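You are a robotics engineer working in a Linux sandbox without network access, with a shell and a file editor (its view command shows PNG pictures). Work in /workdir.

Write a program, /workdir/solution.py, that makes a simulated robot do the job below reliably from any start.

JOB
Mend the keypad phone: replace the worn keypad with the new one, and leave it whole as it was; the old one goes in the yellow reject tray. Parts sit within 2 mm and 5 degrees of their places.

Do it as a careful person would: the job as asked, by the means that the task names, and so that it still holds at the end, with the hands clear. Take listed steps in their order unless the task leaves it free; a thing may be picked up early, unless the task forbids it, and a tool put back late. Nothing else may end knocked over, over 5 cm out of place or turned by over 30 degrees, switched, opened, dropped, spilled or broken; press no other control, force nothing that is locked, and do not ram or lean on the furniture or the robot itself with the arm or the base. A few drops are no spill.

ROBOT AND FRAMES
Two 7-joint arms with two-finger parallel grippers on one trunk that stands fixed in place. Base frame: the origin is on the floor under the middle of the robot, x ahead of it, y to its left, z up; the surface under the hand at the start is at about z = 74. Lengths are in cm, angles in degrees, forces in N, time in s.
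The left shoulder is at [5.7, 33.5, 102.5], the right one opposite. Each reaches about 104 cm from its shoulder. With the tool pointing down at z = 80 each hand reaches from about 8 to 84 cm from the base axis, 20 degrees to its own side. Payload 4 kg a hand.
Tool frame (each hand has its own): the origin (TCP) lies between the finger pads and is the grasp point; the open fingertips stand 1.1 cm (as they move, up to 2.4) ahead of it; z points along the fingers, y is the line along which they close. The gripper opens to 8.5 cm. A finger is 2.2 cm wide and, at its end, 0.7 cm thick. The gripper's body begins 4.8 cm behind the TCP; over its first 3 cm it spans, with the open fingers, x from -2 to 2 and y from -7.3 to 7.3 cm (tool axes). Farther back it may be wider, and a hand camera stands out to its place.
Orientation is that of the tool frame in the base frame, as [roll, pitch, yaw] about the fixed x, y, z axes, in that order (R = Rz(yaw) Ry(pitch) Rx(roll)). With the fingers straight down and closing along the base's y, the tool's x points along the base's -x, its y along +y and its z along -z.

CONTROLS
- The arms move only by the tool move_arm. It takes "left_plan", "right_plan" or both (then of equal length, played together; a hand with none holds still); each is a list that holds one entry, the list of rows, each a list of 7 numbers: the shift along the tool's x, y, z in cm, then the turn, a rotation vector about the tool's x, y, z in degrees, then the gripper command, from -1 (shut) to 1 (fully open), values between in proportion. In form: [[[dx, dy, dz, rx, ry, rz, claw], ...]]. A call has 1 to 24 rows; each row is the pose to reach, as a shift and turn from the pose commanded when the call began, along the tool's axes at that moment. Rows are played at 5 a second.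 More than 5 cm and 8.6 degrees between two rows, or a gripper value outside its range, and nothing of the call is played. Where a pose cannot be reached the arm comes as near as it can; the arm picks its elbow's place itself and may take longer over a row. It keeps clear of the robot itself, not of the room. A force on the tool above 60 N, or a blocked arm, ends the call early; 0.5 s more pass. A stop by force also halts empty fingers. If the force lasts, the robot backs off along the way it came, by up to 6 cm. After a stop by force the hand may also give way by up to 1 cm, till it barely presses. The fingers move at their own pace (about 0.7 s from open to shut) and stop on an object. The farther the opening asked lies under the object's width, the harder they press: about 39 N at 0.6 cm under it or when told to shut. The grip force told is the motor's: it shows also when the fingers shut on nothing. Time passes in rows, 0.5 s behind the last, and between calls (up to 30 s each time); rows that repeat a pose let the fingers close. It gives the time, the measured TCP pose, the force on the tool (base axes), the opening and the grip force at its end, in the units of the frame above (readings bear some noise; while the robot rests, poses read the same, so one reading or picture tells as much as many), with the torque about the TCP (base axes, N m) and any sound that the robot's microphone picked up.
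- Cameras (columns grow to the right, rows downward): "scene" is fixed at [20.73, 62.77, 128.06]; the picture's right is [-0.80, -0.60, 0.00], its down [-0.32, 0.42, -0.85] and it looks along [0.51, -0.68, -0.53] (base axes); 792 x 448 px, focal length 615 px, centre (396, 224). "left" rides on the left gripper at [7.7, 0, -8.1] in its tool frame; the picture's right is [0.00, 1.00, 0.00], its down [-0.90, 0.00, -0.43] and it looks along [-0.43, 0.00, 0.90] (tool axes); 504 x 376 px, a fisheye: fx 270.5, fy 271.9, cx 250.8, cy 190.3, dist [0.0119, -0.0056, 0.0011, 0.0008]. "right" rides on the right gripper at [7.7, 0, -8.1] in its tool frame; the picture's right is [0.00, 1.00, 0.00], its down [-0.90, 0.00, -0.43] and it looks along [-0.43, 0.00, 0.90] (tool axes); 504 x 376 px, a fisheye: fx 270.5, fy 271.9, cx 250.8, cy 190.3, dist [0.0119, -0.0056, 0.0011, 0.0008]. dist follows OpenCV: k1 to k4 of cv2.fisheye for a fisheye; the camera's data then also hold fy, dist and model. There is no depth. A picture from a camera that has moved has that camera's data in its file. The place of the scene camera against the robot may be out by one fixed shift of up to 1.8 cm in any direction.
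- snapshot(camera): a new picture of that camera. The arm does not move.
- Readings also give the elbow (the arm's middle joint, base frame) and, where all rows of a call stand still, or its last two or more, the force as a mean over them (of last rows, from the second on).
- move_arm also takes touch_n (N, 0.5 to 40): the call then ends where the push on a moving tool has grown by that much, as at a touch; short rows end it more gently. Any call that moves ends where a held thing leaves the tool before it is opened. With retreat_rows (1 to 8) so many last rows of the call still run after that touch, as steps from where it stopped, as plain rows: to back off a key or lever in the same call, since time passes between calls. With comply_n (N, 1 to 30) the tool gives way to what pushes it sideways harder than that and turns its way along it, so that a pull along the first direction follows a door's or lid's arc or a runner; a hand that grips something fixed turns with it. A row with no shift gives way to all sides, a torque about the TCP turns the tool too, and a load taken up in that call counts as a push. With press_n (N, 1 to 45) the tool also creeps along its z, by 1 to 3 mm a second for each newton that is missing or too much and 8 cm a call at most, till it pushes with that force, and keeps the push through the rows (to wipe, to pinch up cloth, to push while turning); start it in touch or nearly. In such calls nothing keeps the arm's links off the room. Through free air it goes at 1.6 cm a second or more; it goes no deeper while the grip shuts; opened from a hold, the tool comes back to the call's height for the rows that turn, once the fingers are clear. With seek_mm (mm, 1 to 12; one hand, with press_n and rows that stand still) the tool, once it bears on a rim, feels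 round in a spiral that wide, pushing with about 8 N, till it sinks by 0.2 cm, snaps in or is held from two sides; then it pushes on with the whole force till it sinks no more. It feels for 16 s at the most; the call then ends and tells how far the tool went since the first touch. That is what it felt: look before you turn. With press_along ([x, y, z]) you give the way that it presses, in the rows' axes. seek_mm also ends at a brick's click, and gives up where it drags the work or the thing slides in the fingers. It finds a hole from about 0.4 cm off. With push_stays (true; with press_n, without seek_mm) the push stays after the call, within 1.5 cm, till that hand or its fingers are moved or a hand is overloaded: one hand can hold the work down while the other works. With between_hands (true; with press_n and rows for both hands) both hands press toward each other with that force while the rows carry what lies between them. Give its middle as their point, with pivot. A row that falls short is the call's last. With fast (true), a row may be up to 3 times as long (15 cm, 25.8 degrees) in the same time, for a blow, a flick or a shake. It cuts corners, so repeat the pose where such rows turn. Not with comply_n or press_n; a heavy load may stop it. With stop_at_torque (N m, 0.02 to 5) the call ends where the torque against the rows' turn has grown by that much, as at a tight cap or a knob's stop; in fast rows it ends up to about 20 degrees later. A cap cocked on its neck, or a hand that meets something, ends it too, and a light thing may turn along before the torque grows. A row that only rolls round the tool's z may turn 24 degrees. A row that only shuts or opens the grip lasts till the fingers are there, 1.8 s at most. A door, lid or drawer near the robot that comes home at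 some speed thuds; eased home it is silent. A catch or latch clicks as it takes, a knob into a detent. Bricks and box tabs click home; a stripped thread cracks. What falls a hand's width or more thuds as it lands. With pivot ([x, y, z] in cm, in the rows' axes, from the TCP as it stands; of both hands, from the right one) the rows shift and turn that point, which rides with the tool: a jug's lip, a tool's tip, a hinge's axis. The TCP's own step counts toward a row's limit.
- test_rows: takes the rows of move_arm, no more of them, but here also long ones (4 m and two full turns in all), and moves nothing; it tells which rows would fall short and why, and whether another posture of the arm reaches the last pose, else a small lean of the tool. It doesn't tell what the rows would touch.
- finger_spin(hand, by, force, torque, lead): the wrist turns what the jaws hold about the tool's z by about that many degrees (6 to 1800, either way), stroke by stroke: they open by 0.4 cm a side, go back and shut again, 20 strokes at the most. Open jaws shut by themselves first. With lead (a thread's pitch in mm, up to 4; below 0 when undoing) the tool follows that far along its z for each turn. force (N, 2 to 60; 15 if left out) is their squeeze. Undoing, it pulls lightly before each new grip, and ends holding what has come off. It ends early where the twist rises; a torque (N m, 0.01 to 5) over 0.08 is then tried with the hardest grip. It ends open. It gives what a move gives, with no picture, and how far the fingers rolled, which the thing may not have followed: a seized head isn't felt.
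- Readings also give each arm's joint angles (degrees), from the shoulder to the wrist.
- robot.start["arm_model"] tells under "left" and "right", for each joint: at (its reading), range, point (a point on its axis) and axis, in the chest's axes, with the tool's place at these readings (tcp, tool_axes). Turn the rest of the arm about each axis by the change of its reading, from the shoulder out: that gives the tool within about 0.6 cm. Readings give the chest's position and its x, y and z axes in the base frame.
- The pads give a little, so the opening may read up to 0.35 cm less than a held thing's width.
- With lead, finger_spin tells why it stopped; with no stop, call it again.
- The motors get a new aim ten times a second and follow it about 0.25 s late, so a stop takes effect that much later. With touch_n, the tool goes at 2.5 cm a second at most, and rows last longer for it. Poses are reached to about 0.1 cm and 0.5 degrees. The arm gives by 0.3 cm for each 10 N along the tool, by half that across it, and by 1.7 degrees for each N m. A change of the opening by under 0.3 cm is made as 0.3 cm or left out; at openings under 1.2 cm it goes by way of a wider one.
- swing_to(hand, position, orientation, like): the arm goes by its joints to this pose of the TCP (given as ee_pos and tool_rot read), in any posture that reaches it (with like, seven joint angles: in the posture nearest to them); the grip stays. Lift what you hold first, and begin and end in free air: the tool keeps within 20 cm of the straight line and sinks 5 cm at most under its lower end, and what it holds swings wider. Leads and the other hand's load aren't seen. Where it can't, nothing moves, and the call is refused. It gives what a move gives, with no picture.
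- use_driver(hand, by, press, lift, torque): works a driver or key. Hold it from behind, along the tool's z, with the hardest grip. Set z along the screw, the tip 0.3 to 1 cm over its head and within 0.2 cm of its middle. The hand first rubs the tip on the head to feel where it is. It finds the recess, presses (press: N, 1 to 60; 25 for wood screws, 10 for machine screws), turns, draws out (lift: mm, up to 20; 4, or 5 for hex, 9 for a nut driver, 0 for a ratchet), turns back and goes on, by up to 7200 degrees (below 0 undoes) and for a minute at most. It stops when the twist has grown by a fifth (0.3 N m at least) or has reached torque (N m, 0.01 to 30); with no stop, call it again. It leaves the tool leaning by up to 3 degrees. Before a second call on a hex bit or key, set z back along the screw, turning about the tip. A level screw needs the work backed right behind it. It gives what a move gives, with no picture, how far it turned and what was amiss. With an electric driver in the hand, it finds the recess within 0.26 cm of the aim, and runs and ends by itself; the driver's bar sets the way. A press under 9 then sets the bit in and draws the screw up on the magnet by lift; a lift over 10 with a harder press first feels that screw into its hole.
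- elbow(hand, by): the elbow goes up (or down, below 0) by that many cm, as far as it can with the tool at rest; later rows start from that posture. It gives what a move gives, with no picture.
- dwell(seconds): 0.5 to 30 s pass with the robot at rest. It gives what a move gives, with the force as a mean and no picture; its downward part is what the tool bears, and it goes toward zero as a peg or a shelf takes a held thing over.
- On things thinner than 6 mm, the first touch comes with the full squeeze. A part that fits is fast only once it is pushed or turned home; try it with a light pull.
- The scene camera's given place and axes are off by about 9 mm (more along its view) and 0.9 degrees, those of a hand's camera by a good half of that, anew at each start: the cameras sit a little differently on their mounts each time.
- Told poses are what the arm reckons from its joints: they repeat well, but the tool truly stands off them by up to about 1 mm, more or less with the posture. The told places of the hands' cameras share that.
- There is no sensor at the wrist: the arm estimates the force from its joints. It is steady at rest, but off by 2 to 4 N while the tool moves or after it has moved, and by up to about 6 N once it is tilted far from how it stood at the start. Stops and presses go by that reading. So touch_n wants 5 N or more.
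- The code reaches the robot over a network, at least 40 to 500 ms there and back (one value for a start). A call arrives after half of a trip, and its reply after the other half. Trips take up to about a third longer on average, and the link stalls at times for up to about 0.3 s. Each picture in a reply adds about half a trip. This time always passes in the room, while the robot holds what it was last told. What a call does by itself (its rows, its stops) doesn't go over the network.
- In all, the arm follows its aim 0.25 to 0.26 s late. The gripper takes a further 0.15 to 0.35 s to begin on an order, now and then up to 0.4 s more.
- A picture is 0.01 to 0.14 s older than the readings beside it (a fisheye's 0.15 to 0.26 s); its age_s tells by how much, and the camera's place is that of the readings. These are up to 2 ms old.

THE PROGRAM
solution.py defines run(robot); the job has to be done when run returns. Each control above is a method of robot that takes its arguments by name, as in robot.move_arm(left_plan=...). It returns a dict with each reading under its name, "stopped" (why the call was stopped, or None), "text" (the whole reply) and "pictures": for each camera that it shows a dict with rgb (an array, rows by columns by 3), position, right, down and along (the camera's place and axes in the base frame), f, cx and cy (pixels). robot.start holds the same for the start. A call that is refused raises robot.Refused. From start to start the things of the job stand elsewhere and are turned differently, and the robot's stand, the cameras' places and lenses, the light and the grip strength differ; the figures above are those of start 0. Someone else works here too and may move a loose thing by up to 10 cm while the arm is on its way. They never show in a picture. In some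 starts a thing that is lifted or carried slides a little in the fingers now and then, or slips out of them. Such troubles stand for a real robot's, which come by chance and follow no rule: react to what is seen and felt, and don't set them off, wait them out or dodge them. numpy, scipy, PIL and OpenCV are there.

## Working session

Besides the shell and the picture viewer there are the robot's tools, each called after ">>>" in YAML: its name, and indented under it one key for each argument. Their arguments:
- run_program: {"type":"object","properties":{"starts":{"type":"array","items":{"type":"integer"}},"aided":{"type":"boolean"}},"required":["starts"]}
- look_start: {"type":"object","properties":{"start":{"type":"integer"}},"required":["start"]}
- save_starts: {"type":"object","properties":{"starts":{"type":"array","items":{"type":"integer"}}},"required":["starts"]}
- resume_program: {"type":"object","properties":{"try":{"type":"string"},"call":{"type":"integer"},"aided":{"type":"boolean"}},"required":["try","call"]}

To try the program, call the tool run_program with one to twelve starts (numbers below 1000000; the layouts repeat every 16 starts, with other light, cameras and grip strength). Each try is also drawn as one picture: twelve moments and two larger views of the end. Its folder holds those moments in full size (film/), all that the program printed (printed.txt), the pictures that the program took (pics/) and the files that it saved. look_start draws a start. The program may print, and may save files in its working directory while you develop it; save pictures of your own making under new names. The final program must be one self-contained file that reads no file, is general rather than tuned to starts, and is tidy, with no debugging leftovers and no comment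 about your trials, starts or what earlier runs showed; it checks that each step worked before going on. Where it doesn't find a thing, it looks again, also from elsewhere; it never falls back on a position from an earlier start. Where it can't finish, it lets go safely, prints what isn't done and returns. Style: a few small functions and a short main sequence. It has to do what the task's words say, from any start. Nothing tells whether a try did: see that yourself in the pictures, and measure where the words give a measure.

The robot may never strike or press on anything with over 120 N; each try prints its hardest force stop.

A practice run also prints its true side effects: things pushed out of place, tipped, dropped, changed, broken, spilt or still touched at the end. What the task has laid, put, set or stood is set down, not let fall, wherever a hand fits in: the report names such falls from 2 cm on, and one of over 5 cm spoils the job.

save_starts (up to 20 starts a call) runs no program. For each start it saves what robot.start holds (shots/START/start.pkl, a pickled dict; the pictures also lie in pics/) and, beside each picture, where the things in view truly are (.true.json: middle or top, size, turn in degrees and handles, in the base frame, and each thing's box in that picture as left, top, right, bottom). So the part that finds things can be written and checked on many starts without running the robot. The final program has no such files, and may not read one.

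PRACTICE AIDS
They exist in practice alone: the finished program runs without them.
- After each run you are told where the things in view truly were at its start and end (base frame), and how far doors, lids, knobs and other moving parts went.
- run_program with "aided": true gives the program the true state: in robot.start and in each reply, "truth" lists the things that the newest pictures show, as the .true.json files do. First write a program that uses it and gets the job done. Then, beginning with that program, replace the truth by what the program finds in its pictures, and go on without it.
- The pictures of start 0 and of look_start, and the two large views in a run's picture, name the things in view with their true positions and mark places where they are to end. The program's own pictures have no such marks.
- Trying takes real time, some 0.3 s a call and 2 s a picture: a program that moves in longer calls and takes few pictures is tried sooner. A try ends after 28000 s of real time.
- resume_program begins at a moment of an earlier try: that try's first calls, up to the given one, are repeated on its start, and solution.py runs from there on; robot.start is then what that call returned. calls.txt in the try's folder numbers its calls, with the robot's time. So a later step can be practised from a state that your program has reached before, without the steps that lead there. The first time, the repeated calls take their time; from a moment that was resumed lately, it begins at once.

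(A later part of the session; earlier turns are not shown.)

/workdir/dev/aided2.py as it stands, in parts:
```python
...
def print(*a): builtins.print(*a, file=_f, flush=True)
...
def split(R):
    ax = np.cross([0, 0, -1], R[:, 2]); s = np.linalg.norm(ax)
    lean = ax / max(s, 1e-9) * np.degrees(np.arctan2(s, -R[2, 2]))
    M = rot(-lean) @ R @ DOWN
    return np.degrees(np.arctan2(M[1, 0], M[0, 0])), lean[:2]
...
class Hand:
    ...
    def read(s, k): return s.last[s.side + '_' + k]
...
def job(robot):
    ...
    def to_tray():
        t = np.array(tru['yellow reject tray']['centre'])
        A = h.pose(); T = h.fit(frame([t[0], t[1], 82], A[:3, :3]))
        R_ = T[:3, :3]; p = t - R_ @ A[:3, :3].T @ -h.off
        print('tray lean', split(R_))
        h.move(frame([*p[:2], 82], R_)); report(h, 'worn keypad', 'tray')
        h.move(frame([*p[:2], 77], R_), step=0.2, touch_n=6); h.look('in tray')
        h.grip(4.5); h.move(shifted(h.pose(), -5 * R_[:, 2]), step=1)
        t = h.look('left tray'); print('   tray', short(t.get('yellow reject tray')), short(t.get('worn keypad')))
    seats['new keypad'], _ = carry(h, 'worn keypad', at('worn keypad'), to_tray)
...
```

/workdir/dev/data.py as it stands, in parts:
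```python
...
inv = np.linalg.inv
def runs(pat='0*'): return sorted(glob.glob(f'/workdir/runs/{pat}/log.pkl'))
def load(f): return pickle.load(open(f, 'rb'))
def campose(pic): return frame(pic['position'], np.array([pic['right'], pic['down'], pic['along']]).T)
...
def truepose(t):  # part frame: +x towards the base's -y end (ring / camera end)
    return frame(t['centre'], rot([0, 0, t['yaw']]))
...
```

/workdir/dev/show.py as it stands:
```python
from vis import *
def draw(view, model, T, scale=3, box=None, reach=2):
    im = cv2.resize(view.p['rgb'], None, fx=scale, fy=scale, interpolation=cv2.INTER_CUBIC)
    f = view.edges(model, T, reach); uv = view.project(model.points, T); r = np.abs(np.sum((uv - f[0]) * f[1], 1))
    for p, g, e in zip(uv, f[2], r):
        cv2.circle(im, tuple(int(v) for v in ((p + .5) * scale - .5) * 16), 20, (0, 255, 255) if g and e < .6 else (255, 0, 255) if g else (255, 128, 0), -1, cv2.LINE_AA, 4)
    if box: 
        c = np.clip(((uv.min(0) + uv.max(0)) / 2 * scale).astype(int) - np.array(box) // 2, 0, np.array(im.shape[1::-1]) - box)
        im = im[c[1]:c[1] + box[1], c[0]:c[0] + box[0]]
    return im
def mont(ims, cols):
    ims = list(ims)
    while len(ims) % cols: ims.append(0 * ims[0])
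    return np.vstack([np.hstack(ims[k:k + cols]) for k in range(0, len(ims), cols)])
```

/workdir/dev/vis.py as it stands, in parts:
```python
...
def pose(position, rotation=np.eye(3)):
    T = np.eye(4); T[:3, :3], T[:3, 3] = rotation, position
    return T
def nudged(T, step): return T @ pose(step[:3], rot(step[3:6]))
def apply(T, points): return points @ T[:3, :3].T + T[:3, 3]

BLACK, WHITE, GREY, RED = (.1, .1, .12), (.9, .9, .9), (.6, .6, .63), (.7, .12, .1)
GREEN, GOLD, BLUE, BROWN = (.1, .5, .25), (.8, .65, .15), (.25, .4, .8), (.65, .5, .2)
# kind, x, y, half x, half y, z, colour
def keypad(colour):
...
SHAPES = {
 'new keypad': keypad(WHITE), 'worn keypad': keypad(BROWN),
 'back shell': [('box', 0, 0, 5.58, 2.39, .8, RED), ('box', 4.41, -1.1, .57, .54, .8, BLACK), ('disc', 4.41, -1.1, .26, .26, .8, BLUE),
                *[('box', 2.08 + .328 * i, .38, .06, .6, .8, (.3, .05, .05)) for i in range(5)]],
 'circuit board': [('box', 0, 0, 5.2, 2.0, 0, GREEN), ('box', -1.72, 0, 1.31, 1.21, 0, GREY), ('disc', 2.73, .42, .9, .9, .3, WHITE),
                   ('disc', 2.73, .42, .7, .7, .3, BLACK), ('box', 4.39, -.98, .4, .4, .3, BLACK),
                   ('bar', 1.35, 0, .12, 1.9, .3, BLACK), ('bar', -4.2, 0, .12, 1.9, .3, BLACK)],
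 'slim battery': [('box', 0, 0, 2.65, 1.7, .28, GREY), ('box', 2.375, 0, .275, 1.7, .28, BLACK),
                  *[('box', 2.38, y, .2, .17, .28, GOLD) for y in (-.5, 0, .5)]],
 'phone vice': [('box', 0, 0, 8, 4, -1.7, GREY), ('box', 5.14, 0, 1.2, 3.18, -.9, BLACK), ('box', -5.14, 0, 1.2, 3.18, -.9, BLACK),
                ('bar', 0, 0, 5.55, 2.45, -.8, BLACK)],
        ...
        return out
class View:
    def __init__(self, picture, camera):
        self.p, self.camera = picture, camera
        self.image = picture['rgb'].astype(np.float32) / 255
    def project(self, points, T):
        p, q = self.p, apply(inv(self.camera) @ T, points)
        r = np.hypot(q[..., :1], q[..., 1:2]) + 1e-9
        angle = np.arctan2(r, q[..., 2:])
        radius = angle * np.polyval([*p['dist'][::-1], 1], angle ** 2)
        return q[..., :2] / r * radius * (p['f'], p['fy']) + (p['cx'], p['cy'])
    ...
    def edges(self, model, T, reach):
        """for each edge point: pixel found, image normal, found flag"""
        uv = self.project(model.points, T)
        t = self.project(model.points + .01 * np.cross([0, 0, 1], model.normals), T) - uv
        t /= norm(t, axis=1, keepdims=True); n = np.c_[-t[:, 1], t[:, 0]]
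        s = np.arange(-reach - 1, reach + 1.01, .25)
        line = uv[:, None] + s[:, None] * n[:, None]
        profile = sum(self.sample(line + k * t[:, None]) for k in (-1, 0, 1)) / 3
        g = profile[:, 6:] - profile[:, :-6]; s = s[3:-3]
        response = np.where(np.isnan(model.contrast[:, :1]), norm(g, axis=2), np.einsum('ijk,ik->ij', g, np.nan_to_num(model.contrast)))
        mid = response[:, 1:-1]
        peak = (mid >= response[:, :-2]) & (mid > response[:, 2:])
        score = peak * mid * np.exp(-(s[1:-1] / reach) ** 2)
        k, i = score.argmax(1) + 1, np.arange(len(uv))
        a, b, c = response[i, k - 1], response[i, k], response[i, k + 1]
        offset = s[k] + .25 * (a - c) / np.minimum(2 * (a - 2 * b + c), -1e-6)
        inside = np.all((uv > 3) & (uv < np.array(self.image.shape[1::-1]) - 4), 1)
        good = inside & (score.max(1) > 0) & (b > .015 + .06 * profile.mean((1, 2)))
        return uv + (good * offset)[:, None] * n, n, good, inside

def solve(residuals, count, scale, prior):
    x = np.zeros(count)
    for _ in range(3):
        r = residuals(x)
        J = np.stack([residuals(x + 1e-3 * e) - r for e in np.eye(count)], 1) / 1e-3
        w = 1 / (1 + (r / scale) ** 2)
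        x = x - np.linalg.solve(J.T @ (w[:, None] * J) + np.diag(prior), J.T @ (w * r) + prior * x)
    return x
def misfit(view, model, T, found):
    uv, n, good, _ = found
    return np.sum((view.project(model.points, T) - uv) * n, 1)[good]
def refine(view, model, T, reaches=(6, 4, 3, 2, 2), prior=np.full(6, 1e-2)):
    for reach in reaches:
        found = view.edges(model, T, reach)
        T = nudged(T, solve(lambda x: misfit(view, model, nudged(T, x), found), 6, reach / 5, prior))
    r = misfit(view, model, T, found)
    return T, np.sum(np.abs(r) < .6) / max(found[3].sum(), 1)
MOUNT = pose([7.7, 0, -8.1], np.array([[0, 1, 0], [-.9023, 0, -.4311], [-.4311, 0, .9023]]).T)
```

View /workdir/v/a.png

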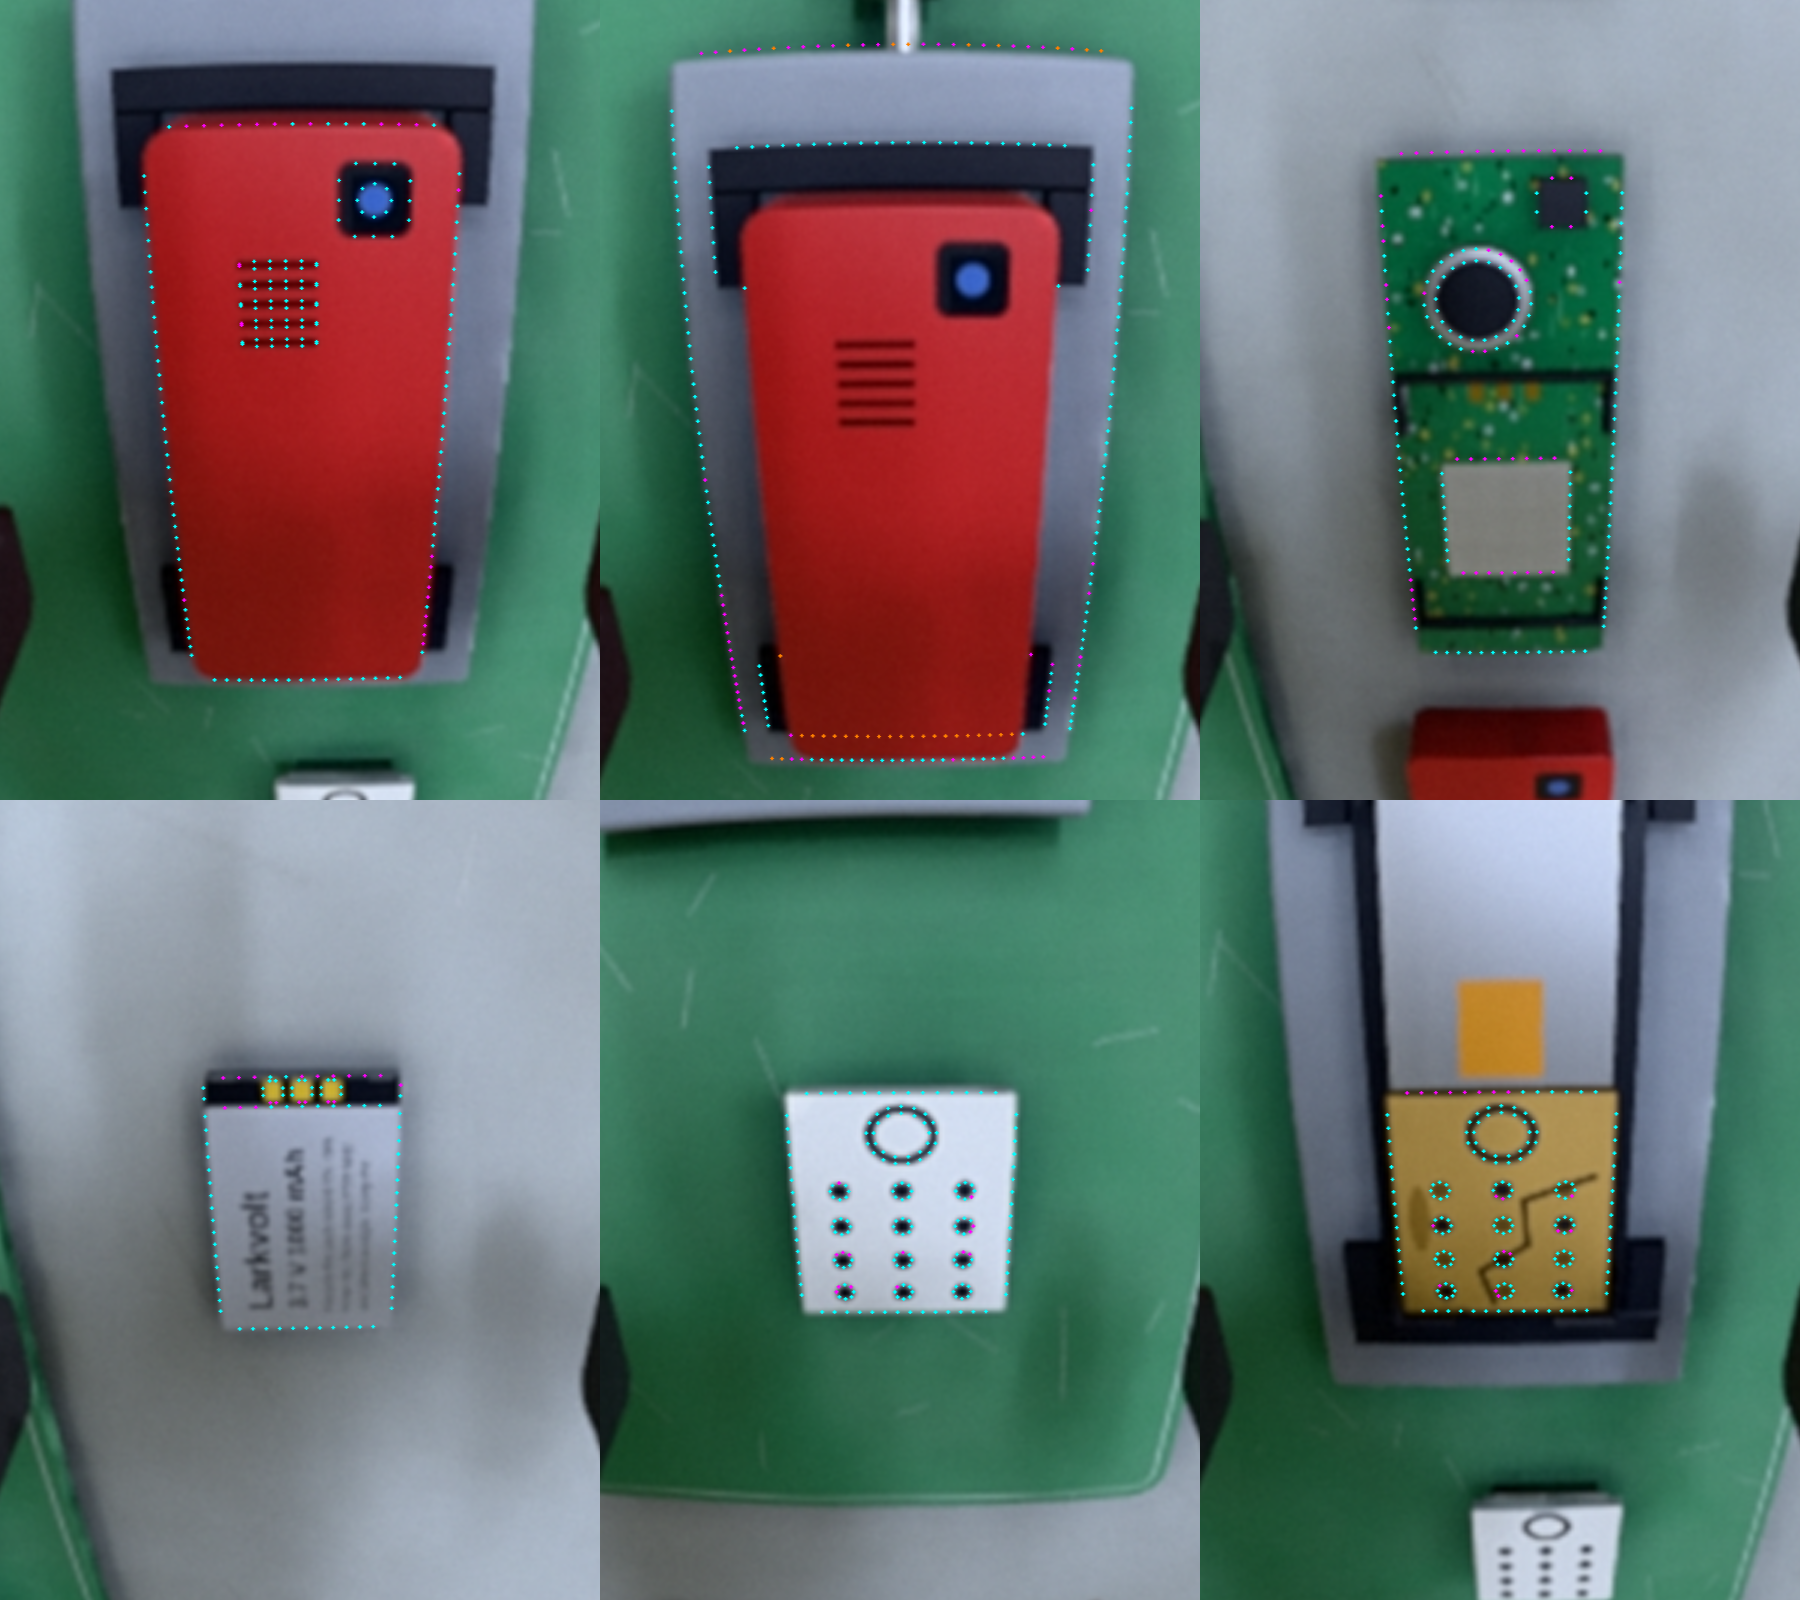

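```bash
cd /workdir/dev; python - <<'E'
s=open('vis.py').read()
a=s.index("# kind, x, y"); b=s.index("class View:")
s=s[:a]+'''# kind, x, y, half x, half y, z, wall, colour
def keypad(colour):
    return [('box', 0, 0, 2.3, 2.0, .4, 0, colour), ('disc', 1.5, 0, .55, .62, .4, 0, BLACK), ('disc', 1.5, 0, .42, .49, .4, 0, colour),
            *[('disc', -1.81 + .737 * i, y, .17, .17, .4, 0, BLACK) for i in range(4) for y in (-1.14, 0, 1.14)]]
SHAPES = {
 'new keypad': keypad(WHITE), 'worn keypad': keypad(BROWN),
 'back shell': [('box', 0, 0, 5.58, 2.39, .75, 1.5, RED), ('box', 4.41, -1.1, .57, .54, .8, 0, BLACK), ('disc', 4.41, -1.1, .26, .26, .8, 0, BLUE),
                *[('box', 2.08 + .328 * i, .38, .06, .6, .8, 0, (.3, .05, .05)) for i in range(5)]],
 'circuit board': [('box', 0, 0, 5.2, 2.0, 0, .3, GREEN), ('box', -1.72, 0, 1.31, 1.21, 0, 0, GREY), ('bar', 2.73, .42, .8, .8, .2, 0, WHITE),
                   ('disc', 2.73, .42, .7, .7, .2, 0, BLACK), ('box', 4.39, -.98, .4, .4, .2, .2, BLACK),
                   ('box', 1.35, 0, .1, 1.9, .3, .3, BLACK), ('box', -4.1, 0, .1, 1.9, .3, .3, BLACK)],
 'slim battery': [('box', 0, 0, 2.65, 1.7, .28, 0, GREY), ('box', 2.375, 0, .275, 1.7, .28, 0, BLACK),
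                  *[('box', 2.38, y, .2, .17, .28, 0, GOLD) for y in (-.5, 0, .5)]],
 'phone vice': [('box', 0, 0, 7.9, 4, -1.4, 1.5, GREY), ('box', 5.14, 0, 1.2, 3.18, -.9, .5, BLACK), ('box', -5.14, 0, 1.2, 3.18, -.9, .5, BLACK),
                ('bar', 0, 0, 5.55, 2.45, -.8, 0, BLACK)],
}
class Model:
    def __init__(self, shapes):
        self.shapes = shapes
        rows = []
        for k, (kind, x, y, a, b, z, wall, colour) in enumerate(shapes):
            if kind == 'bar': continue
            if kind == 'disc':
                t = np.linspace(0, 2 * np.pi, max(8, int(15 * (a + b))), endpoint=False)
                n = np.c_[np.cos(t), np.sin(t)]; p = n * (a, b)
            else:
                u, v = [np.linspace(-1, 1, 2 * max(2, int(7 * h)) + 1)[1::2] * (h - min(.1 * h + .05, h / 2)) for h in (a, b)]
                p = np.vstack([np.c_[u, s * b + 0 * u] for s in (1, -1)] + [np.c_[s * a + 0 * v, v] for s in (1, -1)])
                n = np.repeat([(0, 1), (0, -1), (1, 0), (-1, 0)], [len(u), len(u), len(v), len(v)], 0).astype(float)
            p = p + (x, y)
            inner, outer = self.paint(p - .03 * n), self.paint(p + .03 * n)
            keep = np.all(inner == colour, 1) & np.any(inner != outer, 1); o = np.ones(len(p))
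            rows.append(np.c_[p, z * o, n, 0 * o, outer - inner, wall * o, k * o][keep])
        self.points, self.normals, c, self.wall, self.owner = np.hsplit(np.vstack(rows), [3, 6, 9, 10])
        self.contrast = c / norm(c, axis=1, keepdims=True)
    def paint(self, xy):
        out = np.full((*xy.shape[:-1], 3), np.nan)
        for kind, x, y, a, b, _, _, colour in self.shapes:
            d = np.abs(xy - (x, y)) / (a, b)
            out[(norm(d, axis=-1) if kind == 'disc' else d.max(-1)) <= 1] = colour
        return out
    def outline(self, eye):
        facing = np.sum((eye - self.points) * self.normals, 1, keepdims=True) > 0
        return self.points - facing * self.wall * (0, 0, 1)
'''+s[b:]
s=s.replace("""        uv = self.project(model.points, T)
        t = self.project(model.points + .01""","""        points = model.outline((inv(T) @ self.camera)[:3, 3])
        uv = self.project(points, T)
        t = self.project(points + .01""").replace("n, n, good, inside","n, n, good, inside, points").replace("""    uv, n, good, _ = found
    return np.sum((view.project(model.points, T)""","""    uv, n, good, _, points = found
    return np.sum((view.project(points, T)""")
open('vis.py','w').write(s)
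s=open('show.py').read().replace("view.project(model.points, T)","view.project(f[4], T)"); open('show.py','w').write(s)
E
cat > bundle.py <<'E'
from show import *
import data, pickle, sys, os
np.set_printoptions(precision=3, suppress=True, linewidth=200)
SEAT = {'back shell': (0,0,0), 'circuit board': (0,0,0), 'slim battery': (-1.4,0,.3), 'worn keypad': (-2.9,0,-.8), 'phone vice': (0,0,0)}
shapes = {k: [list(s) for s in v] for k, v in SHAPES.items()}
MO = {k: Model([tuple(s) for s in v]) for k, v in shapes.items()}
R = []
def grab(L):
    obs, poses = [], {}
    c = data.truepose(L[0]['truth']['back shell']); stage = 0; touched = set(); held = None; epi = {}
    order = ['back shell', 'slim battery', 'circuit board', 'worn keypad']
    for e in L:
        tag = e['tag']; v = View(e['pic'], None); v.image = None
        if tag.startswith('gripped'): held = tag[8:]; touched.add(held); epi[held] = epi.get(held, 0) + 1
        if tag.startswith(('parked', 'placed', 'left tray', 'lost')): held = None
        vk = ('vice', sum(epi.values()))
        top = next((n for n in order if n not in touched), None)
        if held is None and 'phone vice' in e['truth'] and norm(e['tool'][:2,3]-c[:2,3]) < 6 and top and tag != 'touch':
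            poses.setdefault(vk, c.copy()); obs.append((e, 'phone vice', vk, np.eye(4))); obs.append((e, top, vk, pose(SEAT[top])))
        for n in ('back shell', 'slim battery', 'circuit board', 'new keypad'):
            t = e['truth'].get(n)
            if t and n != held and t['centre'][2] < 76 and t['tilt'] == 0 and norm(data.campose(e['pic'])[:2,3]-t['centre'][:2]) < 16:
                k = (n, epi.get(n, 0), tuple(np.round(t['centre'][:2]))); poses.setdefault(k, data.truepose(t)); obs.append((e, n, k, np.eye(4)))
    return obs, poses
for f in data.runs('01[569]*'):
    L = data.load(f)
    if len(L) < 30: continue
    obs, poses = grab(L)
    # first guess of the mount
    e = [x for x in L if x['tag'] == 'over back shell'][0]; v = View(e['pic'], e['tool'] @ MOUNT); T0 = data.truepose(e['truth']['back shell'])
    T, q = max((refine(v, MO['back shell'], nudged(T0, [dx, dy, 0, 0, 0, 0]), (10, 6, 4, 3, 2), np.array([.01,.01,.01,30,30,1])) for dx in (-.6, -.3, 0, .3, .6) for dy in (-.4, 0, .4)), key=lambda r: r[1])
    M = inv(e['tool']) @ pose(T0[:3, 3] - T[:3, 3]) @ v.camera
    R.append(dict(f=f, obs=obs, poses=poses, z0={k: T[2, 3] for k, T in poses.items()}, M=M, side=e['side']))
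idx = {}; N = 0
for n, v in shapes.items():
    for k in range(len(v)): idx[n, k] = N; N += 6
NS = N
for r in R:
    r['i'] = N; N += 6; r['pi'] = {}
    for k in r['poses']: r['pi'][k] = N; N += 4
for it, reach in enumerate((6, 6, 4, 4, 3, 3, 2, 2, 2, 2)):
    H = np.zeros((N, N)); g = np.zeros(N); tot = []; stats = {}
    MO = {k: Model([tuple(s) for s in v]) for k, v in shapes.items()}
    for r in R:
        for e, n, key, off in r['obs']:
            v = View(e['pic'], e['tool'] @ r['M']); T = r['poses'][key] @ off; m = MO[n]
            uv, nn, good, inside, P = v.edges(m, T, reach)
            res = np.sum((v.project(P, T) - uv) * nn, 1)
            if inside.mean() < .6 or (it > 4 and (good & (np.abs(res) < 1)).sum() < .45 * inside.sum()): continue
            G = np.stack([np.sum((v.project(P + 1e-3 * a, T) - v.project(P, T)) * nn, 1) for a in np.eye(3)], 1) / 1e-3
            CT = inv(v.camera) @ T; q = apply(CT, P); Gc = G @ CT[:3, :3].T
            Pp = apply(off, P); own = m.owner[:, 0].astype(int); S = np.array([s[1:7] for s in shapes[n]])[own]
            ns = len(shapes[n]); J = np.zeros((len(P), 10 + 6 * ns))
            J[:, :3] = -Gc; J[:, 3:6] = -np.radians(np.cross(q, Gc)); J[:, 6:9] = G; J[:, 9] = np.radians(np.cross(Pp, G)[:, 2])
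            Js = np.c_[G[:, :2], G[:, :2] * (P[:, :2] - S[:, :2]) / S[:, 2:4], G[:, 2], -G[:, 2] * (P[:, 2] < m.points[:, 2])]
            for j in range(6): J[np.arange(len(P)), 10 + 6 * own + j] = Js[:, j]
            w = good / (1 + (res / (reach / 5)) ** 2)
            I = np.r_[r['i']:r['i'] + 6, r['pi'][key]:r['pi'][key] + 4, idx[n, 0]:idx[n, 0] + 6 * ns]
            H[np.ix_(I, I)] += J.T @ (w[:, None] * J); g[I] += J.T @ (w * res); tot.append(np.median(np.abs(res[good])))
        for k, T in r['poses'].items():
            i = r['pi'][k]; H[i:i + 4, i:i + 4] += np.eye(4); wz = 1e6 if k == ('vice', 0) else 3e3 if k[0] == 'vice' else 10
            H[i + 2, i + 2] += wz; g[i + 2] += wz * (T[2, 3] - r['z0'][k])
        H[r['i']:r['i'] + 6, r['i']:r['i'] + 6] += np.eye(6)
    d = np.full(NS, 300. if it > 1 else 1e8)
    for i in (idx['phone vice', 0], idx['phone vice', 0] + 1, idx['back shell', 3] + 4, idx['new keypad', 0], idx['new keypad', 0] + 1, idx['new keypad', 0] + 4): d[i] = 1e10
    d[idx['phone vice', 0]] = 300 if it > 1 else 1e8; d[idx['back shell', 0]] = 1e10
    H[:NS, :NS] += np.diag(d)
    x = -np.linalg.solve(H, g)
    for (n, k), i in idx.items():
        for j in range(6): shapes[n][k][1 + j] += x[i + j]
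    for r in R:
        r['M'] = nudged(r['M'], x[r['i']:r['i'] + 6])
        for k in r['poses']: p = x[r['pi'][k]:r['pi'][k] + 4]; r['poses'][k] = nudged(r['poses'][k], [*p[:3], 0, 0, p[3]])
    print(it, len(tot), np.mean(tot), np.median(tot), flush=True)
for n, v in shapes.items():
    print(n)
    for s in v: print('  ', s[0], np.array(s[1:7]))
for r in R:
    D = inv(MOUNT) @ r['M']; print(r['f'].split('/')[-2], r['side'], (r['M'] - MOUNT)[:3, 3], Rotation.from_matrix(D[:3, :3]).as_rotvec(degrees=True), r['poses']['vice', 0][:2, 3], '%.2f' % np.degrees(np.arctan2(r['poses']['vice', 0][0, 0], -r['poses']['vice', 0][1, 0])))
for n in ('back shell', 'slim battery', 'circuit board', 'new keypad'):
    z = [T[2, 3] for r in R for k, T in r['poses'].items() if k[0] == n and abs(r['z0'][k] - np.median([z for q in R for j, z in q['z0'].items() if j[0] == n])) < .05]; print(n, np.median(z), np.std(z))
pickle.dump(dict(shapes=shapes, M={r['f']: r['M'] for r in R}), open('bundle.pkl', 'wb'))
E
time python bundle.py
```

```text
0 1007 1.0288189566017243 0.86788941367864
1 1008 0.5371495273548688 0.4494573290632375
2 1009 0.442810156890065 0.38416892215488335
3 1009 0.2859014329890245 0.2423693557735057
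4 1009 0.2593258887409824 0.2302207863023373
5 992 0.24038815212123135 0.22565792805866733
6 992 0.23178149669931808 0.21918688681975257
7 992 0.23025336078005282 0.21622259608267436
8 992 0.22980727351254188 0.21669400272195877
9 991 0.22889200548828068 0.21639548661728106
new keypad
   box [-0.    -0.     2.305  2.006  0.4    0.   ]
   disc [1.533 0.002 0.564 0.637 0.433 0.   ]
   disc [1.533 0.003 0.414 0.486 0.43  0.   ]
   disc [-1.81  -1.136  0.152  0.155  0.431  0.   ]
   disc [-1.811  0.003  0.156  0.159  0.433  0.   ]
   disc [-1.811  1.143  0.153  0.157  0.434  0.   ]
   disc [-1.064 -1.137  0.15   0.154  0.433  0.   ]
   disc [-1.065  0.003  0.15   0.159  0.433  0.   ]
   disc [-1.065  1.144  0.151  0.156  0.433  0.   ]
   disc [-0.314 -1.136  0.15   0.153  0.43   0.   ]
   disc [-0.315  0.004  0.15   0.158  0.431  0.   ]
   disc [-0.315  1.142  0.15   0.154  0.433  0.   ]
   disc [ 0.433 -1.137  0.154  0.155  0.432  0.   ]
   disc [0.433 0.003 0.155 0.158 0.432 0.   ]
   disc [0.432 1.144 0.153 0.156 0.433 0.   ]
worn keypad
   box [0.035 0.005 2.287 1.989 0.397 0.   ]
   disc [1.551 0.008 0.565 0.636 0.389 0.   ]
   disc [1.551 0.007 0.412 0.487 0.386 0.   ]
   disc [-1.778 -1.13   0.161  0.159  0.39   0.   ]
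   disc [-1.776 -0.007  0.17   0.151  0.389  0.   ]
   disc [-1.783  1.142  0.16   0.158  0.388  0.   ]
   disc [-1.035 -1.13   0.164  0.163  0.39   0.   ]
   disc [-1.035  0.009  0.16   0.173  0.39   0.   ]
   disc [-1.036  1.143  0.166  0.164  0.39   0.   ]
   disc [-0.288 -1.132  0.154  0.161  0.39   0.   ]
   disc [-0.288  0.007  0.162  0.171  0.389  0.   ]
   disc [-0.289  1.141  0.159  0.155  0.388  0.   ]
   disc [ 0.454 -1.137  0.16   0.166  0.392  0.   ]
   disc [0.456 0.007 0.163 0.165 0.389 0.   ]
   disc [0.457 1.142 0.169 0.164 0.392 0.   ]
back shell
   box [-0.    -0.002  5.575  2.394  0.729  1.794]
   box [ 4.474 -1.1    0.575  0.551  0.808  0.   ]
   disc [ 4.475 -1.095  0.24   0.24   0.808  0.   ]
   box [2.161 0.393 0.074 0.604 0.8   0.   ]
   box [2.486 0.394 0.068 0.606 0.803 0.   ]
   box [2.807 0.393 0.07  0.604 0.802 0.   ]
   box [3.132 0.393 0.07  0.603 0.801 0.   ]
   box [3.456 0.393 0.073 0.606 0.805 0.   ]
circuit board
   box [ 0.006  0.003  5.192  2.    -0.01   0.331]
   box [-1.691  0.007  1.314  1.215 -0.005  0.   ]
   bar [2.73 0.42 0.8  0.8  0.2  0.  ]
   disc [2.898 0.401 0.677 0.678 0.337 0.   ]
   box [ 4.495 -0.993  0.403  0.401  0.37   0.335]
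   box [ 1.391 -0.006  0.115  1.95   0.087  0.055]
   box [-4.183 -0.001  0.096  1.915  0.209  0.227]
slim battery
   box [0.004 0.008 2.649 1.714 0.229 0.   ]
   box [2.371 0.013 0.254 1.695 0.253 0.   ]
   box [ 2.414 -0.498  0.175  0.165  0.261  0.   ]
   box [2.415 0.01  0.177 0.162 0.255 0.   ]
   box [2.416 0.518 0.177 0.165 0.251 0.   ]
phone vice
   box [ 0.003  0.     7.967  3.968 -1.336  1.344]
   box [ 5.203  0.006  1.209  3.216 -0.895  0.308]
   box [-5.194  0.003  1.21   3.217 -0.893  0.321]
   bar [ 0.    0.    5.55  2.45 -0.8   0.  ]
015_start0 left [ 0.013 -0.35  -0.308] [-0.375  0.127 -0.09 ] [60.411 11.542] -0.09
015_start1 right [-0.524  0.133 -0.152] [0.276 0.263 0.028] [70.502 -3.453] 0.02
016_start11 left [-0.446 -0.2    0.245] [0.489 0.468 0.218] [70.55   6.641] 0.07
016_start2 right [ 0.316 -0.157 -0.882] [0.025 0.253 0.136] [60.507 -3.497] -0.08
016_start4 right [0.025 0.155 0.015] [ 0.108  0.018 -0.096] [60.524 -3.551] -0.11
016_start5 left [ 0.34  -0.013 -0.43 ] [-0.238  0.005 -0.588] [60.514  6.579] 0.11
016_start7 left [ 0.253 -0.188  0.422] [0.137 0.119 0.028] [65.441  6.546] -0.05
019_start10 left [-0.235  0.191  0.408] [-0.256 -0.021  0.541] [65.451  1.593] -0.06
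019_start12 left [-0.403 -0.256 -0.402] [ 0.238 -0.071 -0.299] [65.508  1.555] 0.08
019_start13 right [-0.268 -0.622 -0.164] [-0.151  0.165  0.108] [70.482 -3.506] -0.06
019_start14 left [-0.426  0.183  0.031] [-0.272  0.757  0.513] [65.518  1.556] 0.01
019_start15 left [ 0.295  0.38  -0.456] [-0.305 -0.556 -0.09 ] [70.48  11.457] -0.01
019_start16 left [ 0.099 -0.254  0.326] [-0.43   0.322  0.129] [60.512 11.533] 0.03
019_start17 right [-0.283  0.711 -0.176] [-0.209  0.295 -0.438] [70.475 -3.482] -0.04
019_start22 right [-0.204 -0.108 -1.144] [-0.025 -0.447  0.227] [60.491 -8.47 ] -0.02
019_start3 left [-0.12  -0.337 -0.056] [ 0.419  0.285 -0.213] [60.467 11.541] -0.02
019_start7 left [ 0.255 -0.174  0.426] [ 0.149  0.042 -0.003] [65.449  6.54 ] -0.02
019_start8 right [-0.211  0.265 -0.045] [0.67  0.399 0.33 ] [65.456 -8.559] -0.05
019_start9 left [-0.372  0.375 -0.466] [ 0.144  0.286 -0.547] [65.476  6.603] -0.06
back shell 74.77434934706058 0.02203903347129152
slim battery 74.26078323549828 0.02911827014093623
circuit board 74.37432371592999 0.015814337198220486
new keypad 75.56765043947337 0.02625816594479719
real	0m47.924s
user	1m19.597s
sys	0m0.955s
```

```bash
cd /workdir/dev; python - <<'E'
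s=open('vis.py').read()
a=s.index("def keypad"); b=s.index("class Model:")
s=s[:a]+'''def keypad(colour):
    return [('box', 0, 0, 2.3, 2.0, .39, 0, colour), ('disc', 1.53, 0, .565, .636, .4, 0, BLACK), ('disc', 1.53, 0, .413, .486, .4, 0, colour),
            *[('disc', -1.81 + .747 * i, y, .157, .157, .4, 0, BLACK) for i in range(4) for y in (-1.138, 0, 1.138)]]
SHAPES = {
 'new keypad': keypad(WHITE), 'worn keypad': keypad(BROWN),
 'back shell': [('box', 0, 0, 5.575, 2.394, .73, 1.6, RED), ('box', 4.475, -1.1, .575, .55, .805, 0, BLACK), ('disc', 4.475, -1.1, .24, .24, .805, 0, BLUE),
                *[('box', 2.161 + .3235 * i, .393, .07, .605, .8, 0, (.3, .05, .05)) for i in range(5)]],
 'circuit board': [('box', 0, 0, 5.2, 2.0, 0, .33, GREEN), ('box', -1.695, 0, 1.314, 1.215, 0, 0, GREY), ('bar', 2.9, .4, .8, .8, .3, 0, WHITE),
                   ('disc', 2.895, .4, .678, .678, .34, 0, BLACK), ('box', 4.49, -.995, .4, .4, .375, .34, BLACK),
                   ('bar', 1.35, 0, .12, 1.9, .2, 0, BLACK), ('bar', -4.2, 0, .12, 1.9, .2, 0, BLACK)],
 'slim battery': [('box', 0, 0, 2.65, 1.71, .255, 0, GREY), ('box', 2.385, 0, .265, 1.71, .275, 0, BLACK),
                  *[('box', 2.415, y, .176, .164, .275, 0, GOLD) for y in (-.508, 0, .508)]],
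 'phone vice': [('box', 0, 0, 7.97, 3.97, -1.336, 1.35, GREY), ('box', 5.2, 0, 1.21, 3.217, -.894, .31, BLACK), ('box', -5.2, 0, 1.21, 3.217, -.894, .31, BLACK),
                ('bar', 0, 0, 5.55, 2.45, -.8, 0, BLACK)],
}
SEAT = {'back shell': (0, 0, 0), 'circuit board': (0, 0, -.005), 'slim battery': (-1.4, 0, .28), 'worn keypad': (-2.875, 0, -.81), 'new keypad': (-2.875, 0, -.81)}
'''+s[b:]
open('vis.py','w').write(s)
E
cat > ev1.py <<'E'
from show import *
import data, pickle
np.set_printoptions(precision=3, suppress=True, linewidth=200)
MO = {k: Model(v) for k, v in SHAPES.items()}
B = pickle.load(open('bundle.pkl', 'rb'))
def six(D): return np.r_[D[:3, 3], Rotation.from_matrix(D[:3, :3]).as_rotvec(degrees=True)]
LEVEL = np.array([.01, .01, .01, 1e3, 1e3, .01])
out = {}
for f, M in B['M'].items():
    L = data.load(f); c = data.truepose(L[0]['truth']['back shell']); seen = set(); last = {}
    for e in L:
        kind, _, n = e['tag'].partition(' ')
        if n not in SEAT or n not in e['truth']: continue
        v = View(e['pic'], e['tool'] @ M); T0 = data.truepose(e['truth'][n])
        T, q = refine(v, MO[n], T0, (4, 3, 2, 2))
        near = norm(T0[:2, 3] - c[:2, 3]) < 4
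        if near: V, qv = refine(v, MO['phone vice'], c, (4, 3, 2, 2), LEVEL)
        if kind in ('over', 'at') and near and n not in seen or kind == 'placed':
            out.setdefault((n, kind, e['side']), []).append(np.r_[six(inv(V @ pose(SEAT[n])) @ T), q, qv])
            out.setdefault(('vice', kind, e['side']), []).append(np.r_[six(inv(c) @ V), qv])
        if kind == 'gripped': seen.add(n)
        H = inv(e['tool']) @ T
        if kind in ('seat', 'park') and n in last: out.setdefault((n, 'lifted->' + kind, e['side']), []).append(np.r_[six(inv(last[n]) @ H), q])
        if kind == 'lifted': last[n] = H
for k in sorted(out):
    a = np.array(out[k]); print('%-42s' % ' '.join(k), '%2d' % len(a), 'med', np.median(a, 0), 'sd', a.std(0)[:6], 'minq %.2f' % a[:, 6].min())
E
python ev1.py; grep -h "try" ../runs/019_start*/log.txt | awk '{print $2,$3,$4,$5}' | sort | uniq -c
```

```text
back shell at left                          8 med [ 0.003 -0.001  0.001  0.075 -0.13   0.039  0.971  0.639] sd [0.006 0.002 0.004 0.096 0.093 0.022] minq 0.93
back shell at right                         4 med [-0.016  0.001 -0.     0.101 -0.155  0.031  0.961  0.639] sd [0.008 0.002 0.007 0.071 0.088 0.046] minq 0.95
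back shell lifted->park left                8 med [-0.011  0.001 -0.013  0.133  0.057 -0.012  0.932] sd [0.005 0.004 0.009 0.222 0.032 0.033] minq 0.91
back shell lifted->park right               4 med [ 0.005 -0.002 -0.009  0.05   0.047  0.027  0.909] sd [0.008 0.003 0.011 0.095 0.08  0.108] minq 0.86
back shell lifted->seat left                8 med [ 0.008 -0.002  0.01  -0.1   -0.048  0.032  0.875] sd [0.003 0.006 0.01  0.293 0.044 0.05 ] minq 0.84
back shell lifted->seat right               4 med [-0.011  0.003  0.011 -0.046  0.014 -0.012  0.891] sd [0.025 0.004 0.029 0.06  0.066 0.033] minq 0.87
back shell over left                       12 med [ 0.015  0.003  0.021  0.292 -0.254  0.057  0.966  0.831] sd [0.007 0.003 0.017 0.259 0.09  0.042] minq 0.94
back shell over right                       7 med [-0.029  0.002  0.042  0.104  0.031  0.057  0.979  0.782] sd [0.008 0.005 0.017 0.531 0.31  0.042] minq 0.93
back shell placed left                     11 med [ 0.039  0.008  0.147  0.139 -0.236  0.09   0.969  0.847] sd [0.017 0.013 0.022 0.257 0.119 0.198] minq 0.92
back shell placed right                     7 med [-0.02   0.003  0.132 -0.133 -0.081  0.052  0.969  0.778] sd [0.024 0.015 0.013 0.304 0.246 0.226] minq 0.86
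circuit board at left                       8 med [ 0.004 -0.003  0.018 -0.059  0.313 -0.016  0.886  0.81 ] sd [0.011 0.013 0.006 0.19  0.382 0.109] minq 0.79
circuit board at right                      4 med [ 0.015  0.003  0.    -0.729 -0.163 -0.053  0.818  0.792] sd [0.038 0.004 0.052 0.283 0.375 0.063] minq 0.69
circuit board lifted->park left             8 med [-0.008 -0.001 -0.017  0.086  0.026 -0.02   0.895] sd [0.006 0.004 0.012 0.222 0.131 0.04 ] minq 0.86
circuit board lifted->park right            4 med [ 0.006 -0.004 -0.017  0.117 -0.002 -0.019  0.793] sd [0.021 0.004 0.034 0.228 0.113 0.054] minq 0.75
circuit board lifted->seat left             8 med [ 0.021 -0.001  0.032 -0.066 -0.532 -0.053  0.858] sd [0.025 0.003 0.038 0.399 0.323 0.092] minq 0.75
circuit board lifted->seat right            4 med [-0.032 -0.002  0.073 -0.052  1.009  0.055  0.79 ] sd [0.046 0.015 0.071 0.194 0.29  0.249] minq 0.67
circuit board over left                    12 med [ 0.015  0.006  0.047 -0.068 -0.275 -0.006  0.861  0.978] sd [0.02  0.022 0.018 0.344 0.706 0.086] minq 0.77
circuit board over right                    7 med [ 0.005  0.008  0.04  -0.4    0.435  0.024  0.858  0.927] sd [0.035 0.006 0.05  0.419 0.224 0.087] minq 0.72
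circuit board placed left                  11 med [ 0.036  0.02   0.084 -0.008 -0.373  0.009  0.84   0.976] sd [0.039 0.026 0.028 0.335 0.934 0.145] minq 0.81
circuit board placed right                  7 med [-0.017  0.032  0.047 -0.54   0.365  0.004  0.864  0.931] sd [0.039 0.029 0.059 0.585 0.191 0.076] minq 0.83
new keypad lifted->park left                2 med [-0.277  0.031 -0.212  4.755  3.463 -0.565  0.184] sd [0.241 0.026 0.154 4.23  3.242 0.62 ] minq 0.16
new keypad lifted->seat left                8 med [ 0.008  0.     0.012 -0.031 -0.122 -0.022  0.821] sd [0.01  0.002 0.014 0.109 0.098 0.034] minq 0.74
new keypad lifted->seat right               4 med [-0.008  0.     0.016 -0.005  0.008 -0.     0.818] sd [0.021 0.003 0.036 0.378 0.209 0.041] minq 0.78
new keypad placed left                     11 med [-0.003  0.025  0.025 -0.115 -0.209  0.019  1.     0.972] sd [0.032 0.036 0.059 0.24  0.948 0.134] minq 0.97
new keypad placed right                     7 med [ 0.005  0.041  0.025 -0.41   0.598 -0.009  0.963  0.911] sd [0.034 0.026 0.025 0.131 0.305 0.131] minq 0.91
slim battery at left                        8 med [-0.004  0.006 -0.003  0.211 -0.395 -0.029  0.921  0.794] sd [0.021 0.006 0.028 0.429 0.244 0.069] minq 0.91
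slim battery at right                       4 med [ 0.014  0.001 -0.045 -0.095 -0.069 -0.046  0.921  0.754] sd [0.027 0.003 0.052 0.147 0.375 0.157] minq 0.88
slim battery lifted->park left              9 med [-0.007  0.005 -0.029  0.372  0.057 -0.028  0.768] sd [0.03  0.007 0.038 0.324 0.741 0.117] minq 0.66
slim battery lifted->park right             4 med [ 0.104  0.    -0.065 -0.359  0.729  0.025  0.742] sd [0.052 0.011 0.112 0.778 2.534 0.341] minq 0.74
slim battery lifted->seat left              8 med [ 0.008  0.    -0.     0.327  0.215  0.023  0.763] sd [0.091 0.012 0.055 0.456 1.2   0.245] minq 0.49
slim battery lifted->seat right             4 med [-0.012 -0.004  0.015 -0.022 -0.484 -0.111  0.732] sd [0.076 0.01  0.068 0.652 1.124 0.259] minq 0.68
slim battery over left                     12 med [ 0.022  0.007  0.042 -0.019 -0.674  0.024  0.916  0.976] sd [0.041 0.002 0.04  0.473 1.032 0.066] minq 0.75
slim battery over right                     7 med [-0.015  0.01   0.01  -0.053 -0.159  0.023  0.905  0.919] sd [0.029 0.007 0.045 0.77  0.46  0.132] minq 0.78
slim battery placed left                   11 med [ 0.054  0.044  0.034 -0.009 -0.582  0.029  0.926  0.976] sd [0.05  0.053 0.047 0.386 0.316 0.27 ] minq 0.86
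slim battery placed right                   7 med [-0.015  0.071  0.012 -0.212 -0.236  0.009  0.905  0.915] sd [0.077 0.025 0.06  1.205 0.37  0.186] minq 0.79
vice at left                               32 med [-0.055 -0.027 -0.002 -0.     0.024 -0.009  0.778] sd [0.042 0.026 0.014 0.003 0.011 0.071] minq 0.62
vice at right                              16 med [-0.004 -0.022 -0.001  0.001 -0.004 -0.074  0.732] sd [0.037 0.017 0.019 0.003 0.019 0.071] minq 0.59
vice over left                             48 med [-0.054 -0.033 -0.011 -0.001  0.013 -0.028  0.972] sd [0.045 0.038 0.02  0.002 0.013 0.064] minq 0.78
vice over right                            28 med [ 0.002 -0.012 -0.016 -0.001 -0.003 -0.069  0.915] sd [0.04  0.027 0.017 0.002 0.015 0.05 ] minq 0.73
vice placed left                           44 med [-0.062 -0.015 -0.015 -0.002  0.017 -0.008  0.97 ] sd [0.045 0.036 0.015 0.002 0.011 0.065] minq 0.78
vice placed right                          28 med [-0.009 -0.006 -0.011 -0.001 -0.001 -0.079  0.909] sd [0.043 0.031 0.02  0.002 0.015 0.046] minq 0.69
worn keypad at left                         8 med [-0.032  0.003 -0.04  -0.073 -0.128  0.031  0.984  0.776] sd [0.01  0.006 0.014 0.116 0.107 0.039] minq 0.96
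worn keypad at right                        4 med [ 0.034 -0.003 -0.06   0.237 -0.203  0.066  0.853  0.649] sd [0.012 0.004 0.026 0.307 0.263 0.07 ] minq 0.85
worn keypad over left                      12 med [-0.006  0.003  0.013 -0.094 -0.473  0.041  0.984  0.974] sd [0.013 0.003 0.023 0.233 0.182 0.033] minq 0.96
worn keypad over right                      7 med [ 0.032  0.005 -0.047  0.099 -0.444  0.127  0.914  0.919] sd [0.016 0.004 0.032 0.482 0.228 0.06 ] minq 0.89
      2 back shell (-0.06, 0)
      3 back shell (0, -0.06)
     12 back shell (0, 0)
      4 back shell (0, 0.06)
      2 back shell (0.06, 0)
      2 circuit board (-0.06, 0)
      3 circuit board (0, -0.06)
     12 circuit board (0, 0)
      4 circuit board (0, 0.06)
      2 circuit board (0.06, 0)
      2 new keypad (-0.06, 0)
      2 new keypad (0, -0.06)
     12 new keypad (0, 0)
      2 new keypad (0, 0.06)
      2 new keypad (0.06, 0)
     12 slim battery (0, 0)
```

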